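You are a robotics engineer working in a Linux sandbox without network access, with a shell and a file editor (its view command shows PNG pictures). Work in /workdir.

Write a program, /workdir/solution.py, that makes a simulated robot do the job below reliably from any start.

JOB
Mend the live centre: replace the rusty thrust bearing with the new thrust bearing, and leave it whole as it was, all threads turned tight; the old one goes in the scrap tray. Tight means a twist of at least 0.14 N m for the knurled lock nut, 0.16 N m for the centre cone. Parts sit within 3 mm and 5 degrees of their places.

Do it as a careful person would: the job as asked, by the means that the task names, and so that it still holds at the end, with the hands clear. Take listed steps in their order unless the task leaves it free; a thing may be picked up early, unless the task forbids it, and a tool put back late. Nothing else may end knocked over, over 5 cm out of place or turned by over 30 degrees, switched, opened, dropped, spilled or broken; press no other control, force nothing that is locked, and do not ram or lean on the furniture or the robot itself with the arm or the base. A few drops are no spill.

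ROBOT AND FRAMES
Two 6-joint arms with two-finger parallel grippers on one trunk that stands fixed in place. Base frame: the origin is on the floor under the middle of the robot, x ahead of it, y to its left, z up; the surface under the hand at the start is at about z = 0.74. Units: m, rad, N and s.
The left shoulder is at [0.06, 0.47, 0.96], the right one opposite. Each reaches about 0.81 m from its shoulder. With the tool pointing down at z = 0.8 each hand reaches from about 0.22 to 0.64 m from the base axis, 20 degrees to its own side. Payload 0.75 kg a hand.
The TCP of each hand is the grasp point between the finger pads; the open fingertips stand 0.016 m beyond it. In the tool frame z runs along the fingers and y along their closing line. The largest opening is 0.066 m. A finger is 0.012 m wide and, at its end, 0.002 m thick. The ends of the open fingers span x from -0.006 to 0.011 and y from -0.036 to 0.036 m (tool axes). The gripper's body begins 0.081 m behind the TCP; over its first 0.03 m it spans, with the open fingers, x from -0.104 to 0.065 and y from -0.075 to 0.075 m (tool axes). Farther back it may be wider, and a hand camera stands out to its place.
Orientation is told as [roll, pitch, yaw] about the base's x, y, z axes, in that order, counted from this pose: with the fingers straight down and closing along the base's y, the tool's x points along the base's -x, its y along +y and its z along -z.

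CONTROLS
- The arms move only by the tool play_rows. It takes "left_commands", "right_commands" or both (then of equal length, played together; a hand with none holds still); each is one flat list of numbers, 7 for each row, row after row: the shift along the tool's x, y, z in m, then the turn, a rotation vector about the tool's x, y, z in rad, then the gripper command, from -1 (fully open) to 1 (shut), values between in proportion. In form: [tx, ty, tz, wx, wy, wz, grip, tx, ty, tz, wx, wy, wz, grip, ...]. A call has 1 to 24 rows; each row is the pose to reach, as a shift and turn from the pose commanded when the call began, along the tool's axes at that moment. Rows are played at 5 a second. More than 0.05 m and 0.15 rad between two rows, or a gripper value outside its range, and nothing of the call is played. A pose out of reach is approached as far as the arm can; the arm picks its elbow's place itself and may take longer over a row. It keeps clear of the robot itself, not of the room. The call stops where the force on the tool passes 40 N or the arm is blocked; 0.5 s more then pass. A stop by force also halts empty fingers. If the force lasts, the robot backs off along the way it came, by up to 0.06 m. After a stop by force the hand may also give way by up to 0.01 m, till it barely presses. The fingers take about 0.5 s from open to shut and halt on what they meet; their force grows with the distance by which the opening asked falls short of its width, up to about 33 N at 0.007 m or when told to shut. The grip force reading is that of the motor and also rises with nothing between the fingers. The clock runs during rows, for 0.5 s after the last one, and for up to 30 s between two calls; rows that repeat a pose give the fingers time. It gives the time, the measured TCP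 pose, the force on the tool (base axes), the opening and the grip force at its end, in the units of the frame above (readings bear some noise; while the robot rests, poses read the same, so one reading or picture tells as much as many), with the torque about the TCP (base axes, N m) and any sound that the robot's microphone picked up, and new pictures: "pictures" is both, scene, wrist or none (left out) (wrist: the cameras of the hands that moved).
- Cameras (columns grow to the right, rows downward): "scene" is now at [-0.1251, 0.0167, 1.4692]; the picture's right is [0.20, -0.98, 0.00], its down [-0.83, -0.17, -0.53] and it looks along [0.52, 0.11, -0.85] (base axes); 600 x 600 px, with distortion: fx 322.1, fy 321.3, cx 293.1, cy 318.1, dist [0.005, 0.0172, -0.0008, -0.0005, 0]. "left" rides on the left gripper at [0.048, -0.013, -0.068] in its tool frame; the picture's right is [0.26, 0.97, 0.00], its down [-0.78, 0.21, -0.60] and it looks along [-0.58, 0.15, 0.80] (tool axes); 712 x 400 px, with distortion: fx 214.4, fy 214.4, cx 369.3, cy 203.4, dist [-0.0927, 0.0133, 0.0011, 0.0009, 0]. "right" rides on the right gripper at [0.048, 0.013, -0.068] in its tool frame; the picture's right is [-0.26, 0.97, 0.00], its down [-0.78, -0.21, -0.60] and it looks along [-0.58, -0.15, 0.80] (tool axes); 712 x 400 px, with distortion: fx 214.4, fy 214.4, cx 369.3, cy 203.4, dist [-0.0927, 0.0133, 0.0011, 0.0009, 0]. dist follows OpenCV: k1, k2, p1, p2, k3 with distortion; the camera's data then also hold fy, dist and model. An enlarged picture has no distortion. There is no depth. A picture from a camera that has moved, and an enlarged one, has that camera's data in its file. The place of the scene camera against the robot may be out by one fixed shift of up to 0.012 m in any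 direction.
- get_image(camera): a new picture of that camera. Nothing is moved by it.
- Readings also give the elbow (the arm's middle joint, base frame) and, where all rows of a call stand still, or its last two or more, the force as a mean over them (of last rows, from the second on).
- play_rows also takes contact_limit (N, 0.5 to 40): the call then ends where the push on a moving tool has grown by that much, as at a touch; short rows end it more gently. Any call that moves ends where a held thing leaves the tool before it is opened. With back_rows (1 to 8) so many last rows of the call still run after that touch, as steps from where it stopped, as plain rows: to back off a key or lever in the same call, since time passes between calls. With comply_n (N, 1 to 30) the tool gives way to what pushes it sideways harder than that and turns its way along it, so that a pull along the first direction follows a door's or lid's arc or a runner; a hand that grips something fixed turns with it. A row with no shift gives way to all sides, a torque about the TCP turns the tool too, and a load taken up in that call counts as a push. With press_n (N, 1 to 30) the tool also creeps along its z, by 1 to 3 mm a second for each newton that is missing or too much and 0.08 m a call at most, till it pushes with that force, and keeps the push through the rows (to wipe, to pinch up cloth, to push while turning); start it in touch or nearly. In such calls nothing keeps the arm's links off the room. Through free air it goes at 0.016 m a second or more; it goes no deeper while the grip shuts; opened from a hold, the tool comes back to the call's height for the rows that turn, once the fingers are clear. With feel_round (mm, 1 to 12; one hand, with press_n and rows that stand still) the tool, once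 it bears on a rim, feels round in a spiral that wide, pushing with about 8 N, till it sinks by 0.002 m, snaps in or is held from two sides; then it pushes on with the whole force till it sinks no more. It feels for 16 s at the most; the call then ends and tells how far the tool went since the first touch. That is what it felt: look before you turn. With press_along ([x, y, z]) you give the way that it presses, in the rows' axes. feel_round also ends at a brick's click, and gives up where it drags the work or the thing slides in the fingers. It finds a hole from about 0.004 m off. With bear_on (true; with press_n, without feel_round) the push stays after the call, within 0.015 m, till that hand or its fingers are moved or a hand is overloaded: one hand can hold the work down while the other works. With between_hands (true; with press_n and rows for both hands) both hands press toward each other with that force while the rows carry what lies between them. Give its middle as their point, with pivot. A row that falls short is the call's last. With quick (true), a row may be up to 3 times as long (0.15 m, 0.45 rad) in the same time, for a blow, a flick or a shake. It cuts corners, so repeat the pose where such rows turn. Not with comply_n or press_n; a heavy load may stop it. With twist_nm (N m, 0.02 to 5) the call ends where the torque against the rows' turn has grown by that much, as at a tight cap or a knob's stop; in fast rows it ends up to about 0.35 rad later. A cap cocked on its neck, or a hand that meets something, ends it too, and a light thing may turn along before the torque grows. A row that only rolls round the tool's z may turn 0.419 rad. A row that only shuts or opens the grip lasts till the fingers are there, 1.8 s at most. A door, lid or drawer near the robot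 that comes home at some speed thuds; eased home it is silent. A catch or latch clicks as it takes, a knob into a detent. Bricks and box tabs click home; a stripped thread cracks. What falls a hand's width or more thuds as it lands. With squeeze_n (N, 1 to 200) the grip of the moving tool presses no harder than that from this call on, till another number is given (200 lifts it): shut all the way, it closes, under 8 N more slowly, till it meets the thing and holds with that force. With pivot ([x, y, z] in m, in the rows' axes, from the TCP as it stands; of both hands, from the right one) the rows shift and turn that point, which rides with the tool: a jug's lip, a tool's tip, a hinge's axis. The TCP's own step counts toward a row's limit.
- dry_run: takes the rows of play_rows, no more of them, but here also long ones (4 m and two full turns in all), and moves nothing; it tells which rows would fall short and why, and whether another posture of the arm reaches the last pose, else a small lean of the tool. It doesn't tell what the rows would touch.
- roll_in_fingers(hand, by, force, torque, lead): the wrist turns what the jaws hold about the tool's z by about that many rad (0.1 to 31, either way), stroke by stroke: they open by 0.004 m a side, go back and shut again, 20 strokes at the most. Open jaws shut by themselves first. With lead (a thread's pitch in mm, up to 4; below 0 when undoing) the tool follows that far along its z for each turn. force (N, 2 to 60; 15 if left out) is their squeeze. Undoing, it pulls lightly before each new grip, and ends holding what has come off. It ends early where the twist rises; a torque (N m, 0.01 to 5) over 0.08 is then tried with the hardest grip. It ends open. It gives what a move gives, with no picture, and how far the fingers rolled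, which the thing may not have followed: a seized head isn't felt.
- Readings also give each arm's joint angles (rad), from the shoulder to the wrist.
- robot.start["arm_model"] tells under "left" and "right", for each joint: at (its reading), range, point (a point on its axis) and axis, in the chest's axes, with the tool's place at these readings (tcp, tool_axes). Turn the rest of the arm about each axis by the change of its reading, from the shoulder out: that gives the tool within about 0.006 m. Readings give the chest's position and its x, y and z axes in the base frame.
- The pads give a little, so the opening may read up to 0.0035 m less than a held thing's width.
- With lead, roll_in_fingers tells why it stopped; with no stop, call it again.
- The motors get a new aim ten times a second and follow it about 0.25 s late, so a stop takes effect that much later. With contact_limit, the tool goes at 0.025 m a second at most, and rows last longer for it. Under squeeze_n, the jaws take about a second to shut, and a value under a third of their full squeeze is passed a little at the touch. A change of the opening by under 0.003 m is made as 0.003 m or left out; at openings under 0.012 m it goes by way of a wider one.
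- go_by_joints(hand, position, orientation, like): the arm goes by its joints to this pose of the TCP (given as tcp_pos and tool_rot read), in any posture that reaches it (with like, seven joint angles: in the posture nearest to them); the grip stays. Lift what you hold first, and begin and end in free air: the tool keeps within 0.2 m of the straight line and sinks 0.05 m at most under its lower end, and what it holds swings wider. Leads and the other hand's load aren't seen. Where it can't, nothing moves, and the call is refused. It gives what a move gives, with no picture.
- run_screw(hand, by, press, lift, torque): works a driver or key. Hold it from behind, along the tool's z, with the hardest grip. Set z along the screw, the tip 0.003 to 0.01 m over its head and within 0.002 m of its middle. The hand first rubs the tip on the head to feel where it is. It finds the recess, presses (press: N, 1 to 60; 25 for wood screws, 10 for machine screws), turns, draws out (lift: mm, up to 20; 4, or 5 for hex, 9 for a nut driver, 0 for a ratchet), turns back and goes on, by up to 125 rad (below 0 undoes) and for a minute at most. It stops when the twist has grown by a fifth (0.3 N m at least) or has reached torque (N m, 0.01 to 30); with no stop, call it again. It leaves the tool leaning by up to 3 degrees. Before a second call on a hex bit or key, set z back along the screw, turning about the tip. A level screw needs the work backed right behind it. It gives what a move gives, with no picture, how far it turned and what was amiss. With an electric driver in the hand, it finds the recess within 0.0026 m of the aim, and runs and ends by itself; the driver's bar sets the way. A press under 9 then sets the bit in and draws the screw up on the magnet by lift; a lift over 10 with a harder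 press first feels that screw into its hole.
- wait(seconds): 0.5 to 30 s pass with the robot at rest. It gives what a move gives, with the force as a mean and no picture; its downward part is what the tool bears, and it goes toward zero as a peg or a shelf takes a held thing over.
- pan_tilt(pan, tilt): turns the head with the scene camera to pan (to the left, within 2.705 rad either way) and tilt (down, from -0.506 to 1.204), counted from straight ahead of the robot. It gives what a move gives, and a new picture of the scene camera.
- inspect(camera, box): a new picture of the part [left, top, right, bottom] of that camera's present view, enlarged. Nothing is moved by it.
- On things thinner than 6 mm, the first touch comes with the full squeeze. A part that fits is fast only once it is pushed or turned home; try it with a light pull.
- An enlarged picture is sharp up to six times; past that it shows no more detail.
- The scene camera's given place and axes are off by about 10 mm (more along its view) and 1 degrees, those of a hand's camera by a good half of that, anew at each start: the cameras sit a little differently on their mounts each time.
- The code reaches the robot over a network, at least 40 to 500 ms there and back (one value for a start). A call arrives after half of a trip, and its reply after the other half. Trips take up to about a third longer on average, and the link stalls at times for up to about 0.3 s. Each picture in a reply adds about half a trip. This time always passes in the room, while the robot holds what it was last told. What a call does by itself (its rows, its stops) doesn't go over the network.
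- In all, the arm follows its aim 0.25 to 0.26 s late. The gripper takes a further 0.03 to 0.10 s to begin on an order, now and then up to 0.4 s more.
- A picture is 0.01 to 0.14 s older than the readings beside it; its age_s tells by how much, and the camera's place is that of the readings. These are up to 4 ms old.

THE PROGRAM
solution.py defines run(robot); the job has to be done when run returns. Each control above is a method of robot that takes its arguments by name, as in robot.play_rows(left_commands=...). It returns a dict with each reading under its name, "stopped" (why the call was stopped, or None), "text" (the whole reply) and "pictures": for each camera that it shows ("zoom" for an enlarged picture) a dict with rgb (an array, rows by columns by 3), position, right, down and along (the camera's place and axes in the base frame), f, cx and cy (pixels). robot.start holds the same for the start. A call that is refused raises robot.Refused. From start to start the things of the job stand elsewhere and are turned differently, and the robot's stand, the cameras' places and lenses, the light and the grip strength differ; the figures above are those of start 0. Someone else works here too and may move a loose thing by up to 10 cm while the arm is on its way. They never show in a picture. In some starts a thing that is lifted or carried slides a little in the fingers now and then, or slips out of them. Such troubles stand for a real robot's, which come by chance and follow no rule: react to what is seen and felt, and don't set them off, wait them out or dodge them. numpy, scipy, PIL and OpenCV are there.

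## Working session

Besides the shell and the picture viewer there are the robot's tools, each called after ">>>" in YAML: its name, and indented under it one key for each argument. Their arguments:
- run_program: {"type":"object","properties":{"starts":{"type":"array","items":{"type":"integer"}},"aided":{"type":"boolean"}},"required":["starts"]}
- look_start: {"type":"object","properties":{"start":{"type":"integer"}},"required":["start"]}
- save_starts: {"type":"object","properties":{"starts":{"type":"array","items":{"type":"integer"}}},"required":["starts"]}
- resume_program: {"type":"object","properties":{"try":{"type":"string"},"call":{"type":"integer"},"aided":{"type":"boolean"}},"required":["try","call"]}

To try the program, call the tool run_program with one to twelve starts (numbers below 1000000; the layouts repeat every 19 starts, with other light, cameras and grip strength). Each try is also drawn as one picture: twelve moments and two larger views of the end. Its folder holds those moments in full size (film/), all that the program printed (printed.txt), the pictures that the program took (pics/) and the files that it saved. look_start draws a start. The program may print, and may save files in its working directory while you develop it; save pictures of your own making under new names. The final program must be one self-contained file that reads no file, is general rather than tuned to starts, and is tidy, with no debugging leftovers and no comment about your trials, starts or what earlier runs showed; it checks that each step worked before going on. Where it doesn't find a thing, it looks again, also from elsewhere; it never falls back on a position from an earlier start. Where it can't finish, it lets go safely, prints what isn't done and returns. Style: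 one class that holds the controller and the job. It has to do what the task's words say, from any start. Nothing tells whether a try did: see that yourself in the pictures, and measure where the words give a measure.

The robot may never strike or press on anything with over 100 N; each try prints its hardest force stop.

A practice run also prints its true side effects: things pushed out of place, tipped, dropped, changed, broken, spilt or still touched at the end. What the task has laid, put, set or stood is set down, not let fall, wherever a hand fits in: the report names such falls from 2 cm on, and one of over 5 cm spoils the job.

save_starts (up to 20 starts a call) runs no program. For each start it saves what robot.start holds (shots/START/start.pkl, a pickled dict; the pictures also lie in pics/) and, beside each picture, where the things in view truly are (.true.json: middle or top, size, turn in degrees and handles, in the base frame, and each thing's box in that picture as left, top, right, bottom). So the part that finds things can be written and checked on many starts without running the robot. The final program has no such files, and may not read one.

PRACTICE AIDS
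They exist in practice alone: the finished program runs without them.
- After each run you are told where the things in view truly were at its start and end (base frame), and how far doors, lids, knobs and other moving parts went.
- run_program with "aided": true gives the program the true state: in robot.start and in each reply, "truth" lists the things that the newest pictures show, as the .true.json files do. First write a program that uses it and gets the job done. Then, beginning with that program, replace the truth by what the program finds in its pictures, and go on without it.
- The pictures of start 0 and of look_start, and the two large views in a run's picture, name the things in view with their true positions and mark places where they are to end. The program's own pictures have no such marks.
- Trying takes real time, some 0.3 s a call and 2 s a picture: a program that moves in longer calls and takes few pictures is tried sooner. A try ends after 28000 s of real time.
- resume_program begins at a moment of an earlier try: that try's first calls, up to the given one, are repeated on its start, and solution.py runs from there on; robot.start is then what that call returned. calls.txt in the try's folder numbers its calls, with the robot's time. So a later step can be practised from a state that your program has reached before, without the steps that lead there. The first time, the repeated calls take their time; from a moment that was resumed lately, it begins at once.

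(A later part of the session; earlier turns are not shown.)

```bash
cd /workdir; sed -n 860,1323p dev/core.py
```

```text
            twist = self.offset(hand, self.within_reach(hand, over))
            if np.linalg.norm(twist[:2]) > 0.008:
                self.shift(hand, twist)
            self.move(hand, goal, step=0.015)

    def park(self, hand):
        if np.linalg.norm(self.tool(hand)[:3, 3] - PARKED[hand]) > 0.04:
            self.travel(hand, upright(PARKED[hand], self.yaw_at(hand, PARKED[hand])))

    def make_ready(self, hand):
        """Take the other arm out of the way, and calibrate this one when it is first used."""
        self.park('right' if hand == 'left' else 'left')
        if self.plate is not None and hand not in self.calibrated:
            self.calibrate(hand)

    def align(self, goal, tolerance=0.0006):
        """Bring the left tool to a pose near the spindle, judged by the plate's screws."""
        goal = self.within_reach('left', goal)
        for attempt in range(10):
            self.locate('left')
            twist = self.offset('left', goal)
            self.dbg('  align', (twist[:3] * 1e3).round(1), np.degrees(twist[3:]).round(1))
            error = max(np.linalg.norm(twist[:2]), abs(twist[2]) - 0.0005, np.linalg.norm(twist[3:5]) / 25)
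            if error < tolerance + 0.00017 * attempt:
                return
            self.hop('left', twist)
        raise RuntimeError('the hand could not be brought into line with the spindle')

    # ------------------------------------------------------------------ planning

    def obstacles(self, without):
        """Points on all that stands on the bench, but for one part."""
        points = [apply(self.plate, box_walls(size)) for size in (PLATE_SIZE, BLOCK_SIZE)]
        points += [column(self.plate[:3, 3], 0.02, NEW.seat), column(self.plate[:3, 3], 0.007, SPINDLE_TOP)]
        points += [apply(pose, box_walls(tray.size)) for tray, pose in self.trays.items()]
        points += [column(place, part.radius, place[2] + part.height)
                   for part, place in self.places.items() if part != without]
        if self.leaflet is not None:
            shares = grid(np.linspace(0, 1, 36), np.linspace(0, 1, 26))
            points.append(apply(self.leaflet, LEAFLET[0] + shares @ (LEAFLET[[1, 3]] - LEAFLET[0])))
        return np.concatenate(points)

    def plan(self, hand, part, spots, leans, margin=0.018):
        """The best way for a hand to be at a part on one of the spots (pairs of cost and place), or None."""
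        obstacles = self.obstacles(part)
        ways = [(cost + abs(lean) + 0.05 * abs(twist) + 0.3 * abs(lean * np.sin(twist)), place, twist, lean)
                for cost, place in spots for twist in np.linspace(-2.6, 2.6, 41) for lean in leans]
        best = None
        for cost, place, twist, lean in sorted(ways, key=lambda way: way[0]):
            if best and cost > best.cost:
                break
            yaw = self.yaw_at(hand, place, twist)
            tool = grasp_pose(part, place, yaw, lean)
            if not 0.23 < stretch(hand, tool) < REACH or lean * np.cos(twist) < -0.21:
                continue
            gap = clearance(tool, 2 * part.radius + margin, obstacles[apart(obstacles, place) < 0.22])
            cost += 30 * max(0.022 - gap, 0)
            if gap > 0.002 and not (best and best.cost < cost):
                best = SimpleNamespace(hand=hand, part=part, place=place, yaw=yaw, lean=lean, cost=cost, gap=gap)
        return best

    def free_spots(self, part, places, room):
        """Those of the places that have room round them."""
        obstacles = self.obstacles(part)
        return [place for place in places if apart(obstacles, place).min() > part.radius + room]

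    def tray_spots(self, tray, part):
        if tray not in self.trays:
            return []
        reach = np.array(tray.size[:2]) / 2 - tray.inset
        places = apply(self.trays[tray], grid(*[np.linspace(-half, half, tray.rows) for half in reach], [TRAY_FLOOR - TABLE]))
        return self.free_spots(part, places, 0.014)

    def plan_resting(self):
        """Where to put the held part by: on the parts tray, the tall cone at the back, or else on the bare table."""
        hand, part, lean = self.held.hand, self.held.part, self.held.lean
        spots = [((-1 if part is CONE else 0.5) * place[:2].sum(), place) for place in self.tray_spots(PARTS_TRAY, part)]
        spots += [(1.2, place) for place in self.free_spots(part, self.bare_spots, 0.03)]
        return self.plan(hand, part, spots, [lean])

    def plan_handover(self, taker):
        """Where to put the held part for a hand to take it up again upright."""
        part = self.held.part
        obstacles = self.obstacles(part)
        spots = [(8 * max(apart(place, SHOULDERS[taker]) - 0.53, 0) + 8 * max(0.08 - apart(obstacles, place).min(), 0), place)
                 for place in self.free_spots(part, self.bare_spots, 0.02)]
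        return self.plan(self.held.hand, part, spots, [self.held.lean])

    # ------------------------------------------------------------------ handling parts

    def holds(self, hand):
        return self.held is not None and self.held.hand == hand

    def held_place(self):
        return apply(self.tool(self.held.hand), self.held.pose[:3, 3])

    def carry_pose(self, place, yaw):
        """The tool's pose that holds the part upright at a place."""
        return frame(place, turn(UP * yaw)) @ inverse(self.held.pose)

    def grasp(self, hand, part, lean, squeeze=200):
        """Shut the fingers; tells whether they then hold something as wide as the part."""
        self.set_opening(hand, 0, squeeze)
        self.dbg('  grasp', part.name, self.opening(hand), part=part)
        if not -0.004 < self.opening(hand) - 2 * part.radius < 0.0015:
            self.set_opening(hand, 2 * part.radius + 0.018)
            return False
        origin = apply(inverse(self.tool(hand)), self.places.pop(part)) * [1, 0, 1]
        self.held = SimpleNamespace(hand=hand, part=part, lean=lean, pose=frame(origin, upright(UP, 0, lean)[:3, :3].T))
        return True

    def release(self, margin=0.018):
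        hand, part = self.held.hand, self.held.part
        self.places[part], self.held = self.held_place(), None
        self.set_opening(hand, 2 * part.radius + margin)

    def measure_hold(self):
        """Look how the part now sits in the fingers; gives how far it has moved there."""
        hand, part, before = self.held.hand, self.held.part, self.held.pose
        size = [2 * part.radius + 0.016] * 2 + [part.height - part.point + 0.008]
        view = self.look(hand, apply(self.tool(hand) @ before, box_corners(size) - UP * 0.004))
        view.pose = self.mount(hand)
        stem = self.stem(self.held_place())
        pose, score = fit_part(view, part, before, [0.006, 0.0005, 0.008, 0, 0, 0], stem)
        tipped, better = fit_part(view, part, pose, [0.003, 0, 0.003, 0, 0.25, 0], stem)
        self.dbg('  hold', part.name, (pose[:3, 3] * 1e3).round(1), round(score, 2), (tipped[:3, 3] * 1e3).round(1), round(better, 2), 'tip %.1f' % np.degrees(turn_vector(tipped[:3, :3] @ before[:3, :3].T)[1]), part=part, at=self.tool(hand) @ pose)
        if better > score + 0.04:
            pose, score = tipped, better
        if score > FAIR_FIT:
            self.held.pose = pose
        return np.linalg.norm(self.held.pose[:2, 3] - before[:2, 3])

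    def pick(self, way):
        """Take a part up from the bench, steering by the hand's camera."""
        if not way:
            raise RuntimeError('there is no way to reach the part')
        hand, part = way.hand, way.part
        self.dbg('pick', way.hand, part.name, way.place, 'yaw %.2f lean %.1f gap %.3f cost %.2f' % (way.yaw, way.lean, way.gap, way.cost))

        def pose_over(height):
            return grasp_pose(part, self.places[part] + UP * height, way.yaw, way.lean)

        def sight(span):
            if not self.see(hand, part, self.places[part], span):
                del self.places[part]
            if part not in self.places or apart(self.places[part], way.place) > 0.018:
                raise RuntimeError(f'the {part.name} is not where it was')

        self.make_ready(hand)
        self.set_opening(hand, 2 * part.radius + 0.018)
        above = max(0.035, part.height - part.hold + 0.03)
        self.places[part] = way.place
        self.travel(hand, pose_over(above))
        sight([0.02, 0.02, 0.006])
        self.hop(hand, self.offset(hand, self.within_reach(hand, pose_over(above))))
        self.move(hand, pose_over(0.004), step=0.008)
        for attempt in range(6):
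            sight([0.006, 0.006, 0.004])
            twist = self.offset(hand, pose_over(0))
            self.dbg('  pick', (twist[:3] * 1e3).round(1), np.degrees(twist[3:]).round(1))
            if np.abs(twist[:3]).max() < 0.001 + 0.0003 * attempt:
                break
            self.hop(hand, twist)
        if not self.grasp(hand, part, way.lean):
            raise RuntimeError(f'the fingers missed the {part.name}')
        self.move(hand, raised(self.tool(hand), 0.02 + 0.002 * part.weight), step=0.006)
        self.measure_hold()

    def check_tray(self, hand, tray, place):
        """Make sure, by its colour, that the tray is still there all round the place."""
        view = self.look(hand, apply(self.trays[tray], box_corners(tray.size)), margin=20)
        pixels = np.argwhere(ndimage.binary_opening(self.tint(view, tray.tint) > 1, iterations=2))[:, ::-1]
        rim = project(view, column(place, 0.022, TRAY_FLOOR))
        if len(pixels) < 100 or any(cv2.pointPolygonTest(cv2.convexHull(pixels.astype(np.float32)), tuple(point), False) < 0
                                    for point in rim):
            raise RuntimeError(f'the {tray.name} is not where it was')

    def put_down(self, way):
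        """Lower the held part till it touches, let it go and see that it lies there."""
        if not way:
            raise RuntimeError('there is no free place within reach')
        hand, part = way.hand, way.part
        self.dbg('put', way.hand, part.name, way.place, 'yaw %.2f lean %.1f gap %.3f cost %.2f' % (way.yaw, way.lean, way.gap, way.cost))
        goal = self.carry_pose(way.place, way.yaw)
        if way.lean != self.held.lean:
            goal = grasp_pose(part, way.place + UP * part.radius * abs(np.sin(way.lean - self.held.lean)), way.yaw, way.lean)
        self.travel(hand, raised(goal, 0.045))
        for tray, pose in self.trays.items():
            if within(pose, tray.size, way.place):
                self.check_tray(hand, tray, way.place)
        self.hop(hand, self.offset(hand, self.within_reach(hand, raised(goal, 0.035))))
        for push in (4, 5, 6, 7, 8):
            touched = self.move(hand, raised(goal, -0.014), step=0.004, contact_limit=push)
            height = -self.offset(hand, goal)[2]
            self.dbg('  down', touched, round(height, 4), part=part)
            if height < 0.001 * (push + 1):
                break
        else:
            raise RuntimeError(f'the {part.name} met something on its way down')
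        self.release(0.01)
        self.move(hand, raised(self.tool(hand), 0.025), step=0.008)
        if not self.see(hand, part, self.resting(self.places[part]), [0.02, 0.02, 0.004]):
            del self.places[part]

    def take(self, hand, part, leans=SMALL_LEANS):
        """Get a part into a hand with one of the leans; what lies out of easy reach is first brought nearer."""
        if self.holds(hand):
            return
        for _ in range(3):
            if not self.held:
                spots = [(0, self.resting(self.where(part)))]
                way = self.plan(hand, part, spots, leans)
                if way and way.gap > 0.005:
                    self.pick(way)
                    return
                ways = [way for arm in SHOULDERS if (way := self.plan(arm, part, spots, LEANS))]
                self.pick(min(ways, key=lambda way: way.cost + 0.15 * (way.hand != hand), default=None))
            self.put_down(self.plan_handover(hand))
        raise RuntimeError(f'the {part.name} could not be brought within reach')

    # ------------------------------------------------------------------ work at the spindle

    def spindle_pose(self, part, twist, height=None):
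        """The left tool's pose for gripping a part on the spindle; a threaded one is gripped on the tool's axis."""
        place = self.on_axis(self.places[part][2] if height is None else height)
        return grasp_pose(part, place, self.yaw_at('left', place, twist), 0, 0.0005 if part.thread else 0.003)

    def reach_down(self, part, twist):
        """Lower the open fingers round a part on the spindle."""
        self.make_ready('left')
        goal = self.spindle_pose(part, twist)
        over = raised(goal, self.travel_height() - goal[2, 3])
        self.travel('left', over)
        self.set_opening('left', 2 * part.radius + 0.02)
        self.align(over, 0.002)
        self.move('left', raised(goal, 0.002), step=0.01)

    def grasp_on_spindle(self, part, twist, squeeze=200):
        for extra in (0, 0.0015, 0.003):
            self.align(raised(self.spindle_pose(part, twist), extra), 0.001)
            if self.grasp('left', part, 0, squeeze):
                return
        raise RuntimeError(f'the fingers missed the {part.name} on the spindle')

    def comes_away(self):
        """Pull lightly on the held part; tells whether it followed."""
        start = self.tool('left')[2, 3]
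        pull = np.r_[(0.013 + 0.0008 * self.held.part.weight) * UP, 0, 0, 0]
        self.shift('left', pull, step=0.006)
        self.dbg('  pull', round(self.tool('left')[2, 3] - start, 4), self.state['left_force'][2], part=self.held.part)
        if self.tool('left')[2, 3] > start + 0.011 or -self.state['left_force'][2] < 11 + 0.5 * self.held.part.weight:
            return True
        self.play_twists('left', [-pull])
        return False

    def unscrew(self, part):
        """Turn a part off its thread, stroke by stroke; it ends in the fingers."""
        height = self.places[part][2]
        gain = PITCH * WRIST_TURN / np.pi
        stopped, limit = height > part.seat + part.thread - gain, LOOSENING
        self.reach_down(part, -WRIST_TURN)
        for _ in range(int(part.thread / gain) + 7):
            self.grasp_on_spindle(part, -WRIST_TURN)
            if stopped and self.comes_away():
                return
            start = self.wrist_angle('left')
            stopped = self.spin('left', start - WRIST_TURN, rise=gain, pace=0.35, twist_nm=limit)
            height += PITCH * (self.wrist_angle('left') - start) / (2 * np.pi)
            limit = LOOSENING if stopped else LOOSENING / 2
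            self.dbg('  undo', stopped, round(height, 4), part=part)
            if height > part.seat + part.thread - 0.0005 and self.comes_away():
                return
            self.release()
            self.places[part] = self.on_axis(min(height, part.seat + part.thread))
            self.spin('left', self.wrist_angle('left') + WRIST_TURN)
        raise RuntimeError(f'the {part.name} does not come loose')

    def lift_off(self, part):
        """Take the topmost part off the spindle; it ends in the left hand."""
        if part.thread:
            self.unscrew(part)
        else:
            self.reach_down(part, 0)
            self.grasp_on_spindle(part, 0)
        for height in (NUT.seat + 0.004, SPINDLE_TOP + 0.014, SPINDLE_TOP + 0.014):
            missing = height - self.held_place()[2]
            if missing > 0.005:
                self.move('left', raised(self.tool('left'), missing), step=0.008)
                if -self.state['left_force'][2] > 24:
                    raise RuntimeError(f'the {part.name} sticks on the spindle')
        self.measure_hold()

    def push_down(self):
        """Lower the held part along the spindle; tells whether it reached its seat or the start of its thread."""
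        part = self.held.part
        rest, yaw = part.seat + part.thread, bearing((0, 0), -self.tool('left')[:3, 0])
        for push in (5, 6, 8, 10, 12):
            self.move('left', self.carry_pose(self.on_axis(rest - 0.006), yaw), step=0.004, contact_limit=push)
            self.locate('left')
            self.measure_hold()
            height = self.held_place()[2]
            self.dbg('  pushed', push, round(height, 4), part=part)
            if not rest + 0.002 < height < SPINDLE_TOP - 0.003:
                break
        return height <= rest + 0.002

    def slip_on(self, part):
        """Bring the held part over the spindle, lower it and let it go."""
        yaw = self.yaw_at('left', self.plate[:3, 3])
        self.travel('left', self.carry_pose(self.on_axis(SPINDLE_TOP + 0.014), yaw))
        for _ in range(4):
            self.measure_hold()
            self.align(self.carry_pose(self.on_axis(SPINDLE_TOP + 0.006), yaw))
            if self.measure_hold() < 0.001:
                if self.push_down():
                    self.release()
                    self.places[part] = self.on_axis(part.seat + part.thread)
                    return
                self.rise('left')
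        raise RuntimeError(f'the {part.name} does not go onto the spindle')

    def twist_on_tool(self):
        """The torque against a clockwise turn of the left tool."""
        return -np.dot(self.state['left_ft_torque'], self.reading['left'][:3, 2])

    def tighten(self, idle):
        """Turn on in small steps with the hardest grip; tells whether the twist rose well over what is asked."""
        asked = self.held.part.tight
        self.set_opening('left', 0)
        twists = [0, 0]
        while len(twists) < 42 and self.wrist_angle('left') > -WRIST_TURN - 0.2:
            self.play_rows('left', [[0, 0, 0, 0, 0, 0.02]] * 2)
            twists.append(self.twist_on_tool() - idle)
            if np.mean(twists[-3:]) > 1.75 * asked:
                self.dbg('  tighten', round(idle, 2), np.round(twists, 2))
                return True
        self.dbg('  tighten NOT', round(idle, 2), np.round(twists, 2))
        return len(twists) > 30 and np.convolve(twists, np.ones(8) / 8).max() > 1.25 * asked

    def screw_down(self, part):
        """Run a part down its thread, stroke by stroke, and tighten it."""
        gain = PITCH * WRIST_TURN / np.pi
        idle = [0.03]
        for _ in range(int(part.thread / gain) + 7):
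            self.spin('left', self.wrist_angle('left') - WRIST_TURN)
            height = self.places[part][2]
            self.grasp_on_spindle(part, WRIST_TURN, squeeze=0.33 / part.radius)
            self.shift('left', np.r_[-0.002 * UP, 0, 0, 0])
            stopped = self.spin('left', self.wrist_angle('left') + WRIST_TURN - 0.1, -gain, pace=0.35, twist_nm=0.1)
            self.dbg('  stroke', stopped, round(self.twist_on_tool(), 2), self.wrist_angle('left'), part=part)
            tight = False
            if stopped:
                place = self.look_at_spindle(part)
                seated = (height if place is None else place[2]) < part.seat + SEATED
                tight = seated and self.tighten(np.median(idle))
            else:
                idle.append(self.twist_on_tool())
                height -= gain
            self.release()
            self.places[part] = self.on_axis(max(height, part.seat))
            if tight:
                return
        raise RuntimeError(f'the {part.name} does not come tight')

    # ------------------------------------------------------------------ the job

    def prepare(self):
        """Find the live centre and all round it."""
        self.lenses['scene'].update(self.call('pan_tilt', pan=0.2, tilt=0.92)['pictures']['scene'], rgb=None)
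        if not any(self.find_plate(view) for view in self.lookouts()):
            raise RuntimeError('the live centre was not found')
        self.make_ready('left')
        self.places = {part: self.on_axis(part.seat) for part in (RUSTY, SPACER, BALL, NUT, CONE)}
        self.survey()
        self.where(NEW)

    def take_off(self, part):
        self.where(part)
        if self.on_spindle(part):
            self.lift_off(part)
            self.put_down(self.plan_resting())

    def scrap(self, part):
        self.where(part)
        if self.on_spindle(part):
            self.lift_off(part)
        for _ in range(3):
            if not self.held and within(self.trays[SCRAP_TRAY], SCRAP_TRAY.size, self.where(part)):
                return
            centre = self.trays[SCRAP_TRAY][:3, 3]
            spots = [(8 * apart(place, centre), place) for place in self.tray_spots(SCRAP_TRAY, part)]
            ways = [way for hand in SHOULDERS if (way := self.plan(hand, part, spots, LEANS[:-1], margin=0.01))]
            way = min(ways, key=lambda way: way.cost + 0.5 * (way.hand == 'right'), default=None)
            if way:
                self.take(way.hand, part)
            self.put_down(way)
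        raise RuntimeError(f'the {part.name} is not in the scrap tray')

    def fit(self, part):
        height = self.where(part)[2]
        if not self.on_spindle(part):
            over = self.on_axis(SPINDLE_TOP + 0.006)
            poses = {lean: grasp_pose(part, over, self.yaw_at('left', over), lean) for lean in SMALL_LEANS}
            self.take('left', part, [lean for lean in poses if stretch('left', poses[lean]) < REACH - 0.01] or [0.3])
            self.slip_on(part)
        elif height > part.seat + part.thread + SEATED:
            self.reach_down(part, 0)
            self.grasp_on_spindle(part, 0)
            self.slip_on(part)
        elif part.thread:
            self.reach_down(part, WRIST_TURN)
        if part.thread:
            self.screw_down(part)
        if not self.search_spindle(part) or self.places[part][2] > part.seat + SEATED:
            raise RuntimeError(f'the {part.name} is not seen on its seat')
        self.places[part] = self.on_axis(part.seat)

    def let_go(self):
        """Leave what is held in a safe place: on the spindle if it is on it, or else on the bench."""
        if self.held and self.stem(self.held_place()) > 0.004:
            self.push_down()
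            self.release()
        if self.held:
            self.survey()
            self.put_down(self.plan_resting())

    def recover(self, part):
        """After a failed step: free the hands, and look where the part and all else now are."""
        self.let_go()
        if self.on_spindle(part):
            self.search_spindle(part)
        self.survey()

    def persist(self, step, part):
        for attempt in range(5):
            try:
                self.dbg('STEP', step.__name__, part.name, attempt)
                if attempt:
                    self.recover(part)
                return step(part)
            except RuntimeError as trouble:
                print(f'Trouble: {trouble}.')
        raise RuntimeError('the step failed five times')

    def mend(self):
        steps = [(self.take_off, part) for part in (CONE, NUT, BALL, SPACER)] + [(self.scrap, RUSTY)]
        steps += [(self.fit, part) for part in (NEW, SPACER, BALL, NUT, CONE)]
        try:
            self.prepare()
            while steps:
                self.persist(*steps[0])
                steps.pop(0)
        except RuntimeError as trouble:
            print(f'Stopped: {trouble}. Not done:', ', '.join(f'{step.__name__} {part.name}' for step, part in steps))
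        try:
            self.let_go()
            for hand in SHOULDERS:
                self.park(hand)
        except RuntimeError as trouble:
            print(f'The hands could not be cleared: {trouble}.')


def run(robot):
    LiveCentreRepair(robot).mend()
```

```bash
cd /workdir; cat dev/hooks.py dev/mk.sh dev/res.py dev/off.py dev/calls.py
```

```text
# ---- dev only
import pickle, time, traceback
np.set_printoptions(precision=4, suppress=True, linewidth=200)
PARTS = {p.name: p for p in (NEW, RUSTY, SPACER, BALL, NUT, CONE)}; TRAYS = {t.name: t for t in (PARTS_TRAY, SCRAP_TRAY)}
def pack(j):
    d = {k: v for k, v in j.__dict__.items() if k not in ('robot', 'state', 'dbg')}
    d['places'] = {p.name: v for p, v in j.places.items()}; d['trays'] = {t.name: v for t, v in j.trays.items()}
    d['held'] = j.held and dict(j.held.__dict__, part=j.held.part.name)
    return d
def unpack_job(d):
    j = LiveCentreRepair.__new__(LiveCentreRepair); j.__dict__.update(d)
    j.places = {PARTS[k]: v for k, v in d.get('places', {}).items()}; j.trays = {TRAYS[k]: v for k, v in d.get('trays', {}).items()}
    j.held = d.get('held') and SimpleNamespace(**dict(d['held'], part=PARTS[d['held']['part']]))
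    return j
class Tap:
    def __init__(s, robot):
        s._r = robot; s.start = robot.start; s.Refused = robot.Refused; s.log = []; s.n = 0; s.truth = {}; s.job = None; s.seen = {}
        s.rec('start', {}, robot.start)
    def rec(s, name, kw, r):
        d = {k: v for k, v in r.items() if k not in ('pictures', 'text')}
        d['cams'] = {c: {k: v for k, v in p.items() if k != 'rgb'} for c, p in (r.get('pictures') or {}).items()}
        if s.job is not None:
            d['job'] = pickle.loads(pickle.dumps(pack(s.job)))
            if s.log and 'job' in s.log[-1][3]:
                for k in ('model', 'lenses', 'nominal_mount', 'white'): d['job'][k] = s.log[-1][3]['job'][k] if s.n > 12 and len(s.log) > 12 else d['job'][k]
        s.log.append((s.n, name, kw, d))
        for t in r.get('truth') or []:
            if 'centre' in t: s.truth[t['name']] = t; s.seen[t['name']] = s.n
        for l in (r.get('text') or '').split('\n'):
            if any(w in l.lower() for w in ('sound', 'heard', 'thud', 'crack', 'click', 'micro')): s.say('SOUND', l[:100])
    def say(s, *a):
        s.out = getattr(s, 'out', None) or open('dbg.txt', 'w'); print(s.n, *a, file=s.out, flush=True)
    def save(s):
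        pickle.dump(s.log, open('log.pkl', 'wb'))
    def __getattr__(s, name):
        if name == 'out': raise AttributeError
        def f(**kw):
            r = getattr(s._r, name)(**kw); s.n += 1; s.rec(name, kw, r)
            if r.get('stopped') and 'asked' not in r['stopped']: s.say(name, 'STOPPED', str(r['stopped'])[:110])
            return r
        return f
def dbg(j, *a, part=None, at=None):
    tap = j.robot; extra = ''
    if not isinstance(tap, Tap): return print(*a)
    name = part and part.name.replace('new ', '')
    if name in tap.truth and tap.seen.get(name, -9) >= tap.n - (0 if at is not None else 1) and 'centre cone' in tap.truth:
        t = tap.truth[name]; tap.__dict__.setdefault('axis', np.array(tap.truth['centre cone']['centre']) * [1, 1, 0] if tap.n < 150 else j.plate[:3, 3] * [1, 1, 0])
        c = np.array(t['centre']) - tap.axis + j.plate[:3, 3] * [1, 1, 0]
        extra = 'TRUE z %.4f tilt %s' % (c[2] - part.height / 2, t['tilt'])
        if at is not None: extra += ' err %s' % ((apply(at, UP * part.height / 2) - c) * 1e3).round(1)
    if a[0] == 'STEP': extra += ' t %.0f real %.0f' % (j.state['t'], time.time() - T0)
    tap.say(*a, extra)
LiveCentreRepair.dbg = dbg
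T0 = time.time()
_print = print
def main(robot, go):
    global print
    tap = Tap(robot)
    if 'SNAP' in globals():
        import base64
        d = pickle.loads(base64.b64decode(SNAP)); state = d.pop('full_state'); tap.n = d.pop('n0'); tap.truth.update(d.pop('truth0'))
        j = unpack_job(d); j.robot = tap; j.state = state; tap.log[0] = (tap.n,) + tap.log[0][1:]
        j.reading = {h: j.read_pose(h) for h in j.reading}
    else: j = LiveCentreRepair(tap)
    tap.job = j
    def print(*a, **k):
        if 'file' not in k: tap.say('PRINT', *a); a = (tap.n,) + a
        _print(*a, **k)
    try: go(j, tap); tap.say('END t %.0f real %.0f' % (j.state['t'], time.time() - T0))
    except Exception: tap.say(traceback.format_exc()); raise
    finally: tap.save()
def go(j, tap): j.mend()
def run(robot): main(robot, go)
#!/bin/bash
cat /workdir/dev/core.py /workdir/dev/hooks.py $1 > /workdir/solution.py
#!/usr/bin/env python3
# res.py try call exp.py : build solution.py that resumes with the job state at that call
import sys,pickle,base64
run,call,exp=sys.argv[1],int(sys.argv[2]),sys.argv[3]
L=pickle.load(open(f'/workdir/runs/{run}/log.pkl','rb'))
nxt=[e for e in L if e[0]==call+1] or [L[-1]]; cur=[e for e in L if e[0]==call][0]
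snap=dict(nxt[0][3]['job']); snap['grip']=cur[3]['job']['grip']
snap['full_state']={k:v for k,v in [e for e in L if e[0]<=call and 'left_tcp_pos' in e[3]][-1][3].items() if k not in('job','cams')}
snap['n0']=call; snap['truth0']={t['name']:t for e in L if e[0]<=call for t in (e[3].get('truth') or []) if 'centre' in t}
if 'model' not in snap:
    snap['model']=L[0][3]['arm_model']; snap['lenses']={k:dict(v,size=(600,600) if k=='scene' else (712,400)) for k,v in L[0][3]['cams'].items()}
src=open('/workdir/dev/core.py').read()+open('/workdir/dev/hooks.py').read()+open(exp).read()+f'\nSNAP={base64.b64encode(pickle.dumps(snap))!r}\n'
open('/workdir/solution.py','w').write(src)
import sys,pickle,importlib.util,numpy as np,cv2
sys.path.insert(0,'/workdir/dev')
import cam
from core import *
import core
np.set_printoptions(precision=4,suppress=True,linewidth=170)
PARTS = {p.name: p for p in (NEW, RUSTY, SPACER, BALL, NUT, CONE)}; TRAYS = {t.name: t for t in (PARTS_TRAY, SCRAP_TRAY)}
LiveCentreRepair.dbg=lambda j,*a,**k: print(*a)
def unpack_job(d):
    j = LiveCentreRepair.__new__(LiveCentreRepair); j.__dict__.update(d)
    j.places = {PARTS[k]: v for k, v in d.get('places', {}).items()}; j.trays = {TRAYS[k]: v for k, v in d.get('trays', {}).items()}
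    j.held = d.get('held') and SimpleNamespace(**dict(d['held'], part=PARTS[d['held']['part']]))
    return j
def views(run):
    L=cam.runlog('/workdir/runs/'+run); out={}; truth={}
    for k,(n,name,kw,d,p,last) in enumerate(L):
        for t in d.get('truth') or []:
            if 'centre' in t: truth[t['name']]=t
        if name!='inspect' or not p: continue
        def make(k=k,d=d,p=p,last=last,kw=kw,truth=dict(truth)):
            j=unpack_job(L[min(k+1,len(L)-1)][3]['job']); j.state=last; j.model=L[0][3].get('arm_model') or j.model
            j.reading={h:j.read_pose(h) for h in ('left','right')}
            pic=cam.load(p['zoom']); pic.update(d['cams']['zoom']); c=kw['camera']
            v=SimpleNamespace(fields={},camera=c,rgb=pic['rgb'],f=pic['f'],centre=np.array([pic['cx'],pic['cy']]),file=p['zoom'],truth=truth)
            if c=='scene': v.reading=camera_pose(pic); v.pose=nudge(v.reading,j.scene_error)
            else:
                v.reading=j.reading[c]=camera_pose(pic)@inverse(j.nominal_mount[c]); v.jacobian=j.jacobian(c); v.pose=j.tool(c)@j.mount(c)
            return j,v
        out[n]=make
    return out
def draw(v,curves,scale=1,gain=1.0,col=(255,0,0)):
    im=np.clip(255*(v.rgb/255.)**(1/gain),0,255).astype('u1'); im=cv2.resize(im,None,fx=scale,fy=scale,interpolation=cv2.INTER_CUBIC)
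    for c in curves:
        for q in (project(v,np.reshape(c,(-1,3)))+0.5)*scale-0.5:
            if np.isfinite(q).all() and abs(q).max()<1e4: cv2.circle(im,(int(round(q[0]*16)),int(round(q[1]*16))),12,col,-1,cv2.LINE_AA,4)
    return im
def circ(pose,r,h,n=48):
    a=np.arange(n)*2*np.pi/n; return apply(pose,np.c_[r*np.cos(a),r*np.sin(a),a*0+h])
def sheet(ims,cols,f):
    H=max(i.shape[0] for i in ims); W=max(i.shape[1] for i in ims); M=np.zeros((H*-(-len(ims)//cols),W*cols,3),'u1')
    for k,i in enumerate(ims): M[k//cols*H:k//cols*H+i.shape[0],k%cols*W:k%cols*W+i.shape[1]]=i
    cv2.imwrite(f,M[...,::-1])
#!/usr/bin/env python3
import sys,pickle,numpy as np
np.set_printoptions(precision=1,suppress=True,linewidth=200)
L=pickle.load(open(f'/workdir/runs/{sys.argv[1]}/log.pkl','rb')); a,b=int(sys.argv[2]),int(sys.argv[3])
for n,name,kw,d in L:
    if a<=n<=b and name=='play_rows':
        h='left' if 'left_commands' in kw else 'right'; c=np.reshape(kw[h+'_commands'],(-1,7))
        print(n,h[0],len(c),c[-1,:3]*1e3,np.degrees(c[-1,3:6]),'g%.1f'%c[-1,6],{k[:7]:round(v,2) for k,v in kw.items() if 'comm' not in k},'->',np.array(d[h+'_tcp_pos'])*1e3,np.degrees(d[h+'_tool_rot'][:2]),'F',np.array(d[h+'_force']),'Tz',d[h+'_ft_torque'][2],'w',d[h+'_gripper_width'],'j6',d[h+'_joint angles'][6],(d['stopped'] or '')[8:18])
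```

```bash
cd /workdir; for s in 4 6 8 9 11 12 13 14 15 16 18 29; do echo "== $s"; grep -e PRINT -e STOPPED -e SOUND -e tighten -e END -e Traceback runs/026_start$s/dbg.txt | cut -c1-260; done
```

```text
== 4
466   tighten 0.03 [ 0.    0.   -0.14 -0.03  0.09  0.15  0.16  0.23  0.22  0.25  0.25  0.25] 
569   tighten 0.04 [ 0.    0.   -0.04  0.1   0.17  0.14  0.15  0.17  0.16  0.22  0.23  0.23  0.27  0.23  0.26  0.29  0.24  0.29  0.3   0.3 ] 
577 END t 906 real 628
== 6
72 PRINT Trouble: the centre cone slipped out of the fingers.
73 play_rows STOPPED stopped in row 1 (left hand): the held thing left the tool; the commanded pose is now the measured one
73 PRINT Trouble: stopped in row 1 (left hand): the held thing left the tool; the commanded pose is now the measured one.
532   tighten 0.04 [ 0.    0.   -0.1   0.08  0.15  0.17  0.18  0.17  0.22  0.17  0.24  0.24  0.25  0.28] 
654   tighten 0.05 [ 0.    0.   -0.24 -0.12  0.2   0.26  0.24  0.24  0.28  0.27  0.24  0.35] 
662 END t 971 real 679
== 8
489   tighten 0.04 [ 0.    0.   -0.12 -0.01  0.17  0.16  0.19  0.21  0.23  0.21  0.25  0.2   0.22  0.23  0.2   0.22  0.3   0.33] 
582   tighten 0.04 [ 0.    0.   -0.12  0.1   0.21  0.21  0.2   0.23  0.26  0.29  0.3 ] 
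590 END t 1175 real 714
== 9
461   tighten 0.04 [0.   0.   0.   0.14 0.19 0.21 0.25 0.19 0.2  0.24 0.26 0.32] 
548   tighten 0.05 [ 0.    0.   -0.15  0.1   0.16  0.16  0.17  0.21  0.19  0.22  0.21  0.28  0.29  0.35] 
556 END t 851 real 593
== 11
361 PRINT Trouble: the sealed ball bearing is not where it was.
553   tighten 0.03 [ 0.    0.   -0.13  0.06  0.18  0.23  0.2   0.23  0.24  0.24  0.22  0.23  0.3 ] 
653   tighten 0.03 [ 0.    0.   -0.15  0.05  0.17  0.22  0.23  0.26  0.27  0.26  0.28  0.25  0.27  0.29  0.26  0.37] 
661 END t 1259 real 774
== 12
258 PRINT Trouble: the rusty thrust bearing is not where it was.
302 PRINT Trouble: the fingers missed the rusty thrust bearing.
339 PRINT Trouble: the fingers missed the rusty thrust bearing.
376 PRINT Trouble: the fingers missed the rusty thrust bearing.
413 PRINT Trouble: the fingers missed the rusty thrust bearing.
413 PRINT Stopped: the step failed five times. Not done: scrap rusty thrust bearing, fit new thrust bearing, fit brass spacer, fit sealed ball bearing, fit knurled lock nut, fit centre cone
415 END t 637 real 487
== 13
554   tighten 0.04 [ 0.    0.   -0.12  0.01  0.13  0.16  0.18  0.2   0.19  0.18  0.19  0.23  0.18  0.19  0.3   0.34] 
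651   tighten 0.04 [ 0.    0.   -0.21  0.01  0.19  0.21  0.24  0.23  0.3   0.26  0.3 ] 
659 END t 1121 real 720
== 14
403 SOUND heard: thud
403 play_rows STOPPED stopped in row 11 (left hand): the held thing left the tool; the commanded pose is now the measured one
403 PRINT Trouble: the knurled lock nut slipped out of the fingers.
420 PRINT Trouble: the knurled lock nut is not where it was.
437 PRINT Trouble: the knurled lock nut is not where it was.
454 PRINT Trouble: the knurled lock nut is not where it was.
468 PRINT Trouble: the knurled lock nut is not where it was.
468 PRINT Stopped: the step failed five times. Not done: fit knurled lock nut, fit centre cone
470 END t 760 real 581
== 15
493   tighten 0.03 [ 0.    0.   -0.11  0.02  0.09  0.11  0.2   0.24  0.19  0.26  0.22  0.29] 
589   tighten 0.02 [ 0.    0.   -0.21 -0.    0.19  0.24  0.24  0.39] 
597 END t 1002 real 675
== 16
234 PRINT Trouble: the new thrust bearing is not where it was.
490 play_rows STOPPED stopped in row 2 (left hand): the held thing left the tool; the commanded pose is now the measured one
490 PRINT Trouble: the knurled lock nut slipped out of the fingers.
537   tighten 0.03 [ 0.    0.   -0.11  0.04  0.15  0.14  0.04  0.06  0.11  0.09  0.2   0.16  0.19  0.24  0.19  0.24  0.19  0.22  0.23  0.24  0.28] 
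636   tighten 0.05 [0.   0.   0.01 0.05 0.1  0.12 0.18 0.13 0.14 0.13 0.07 0.12 0.14 0.14 0.15 0.14 0.18 0.18 0.26 0.21 0.23 0.29 0.27 0.33] 
644 END t 1011 real 693
== 18
487   tighten 0.05 [ 0.    0.   -0.15  0.02  0.11  0.13  0.19  0.24  0.26  0.22  0.22  0.23  0.35] 
581   tighten 0.03 [ 0.    0.   -0.15 -0.05  0.1   0.25  0.25  0.28  0.22  0.23  0.25  0.28  0.3   0.29] 
589 END t 923 real 644
== 29
77 play_rows STOPPED stopped in row 6 (left hand): the force on the tool passed its limit at 40 N (the readings are from after the 
77 PRINT Trouble: stopped in row 6 (left hand): the force on the tool passed its limit at 40 N (the readings are from after the stop); the commanded pose is now the measured one.
638   tighten 0.03 [0.   0.   0.09 0.19 0.17 0.21 0.22 0.23 0.28 0.27] 
764   tighten 0.06 [ 0.    0.   -0.09  0.08  0.11  0.14  0.1   0.14  0.14  0.16  0.16  0.2   0.2   0.17  0.23  0.2   0.29  0.28  0.26  0.29  0.31] 
773 END t 1176 real 806
```

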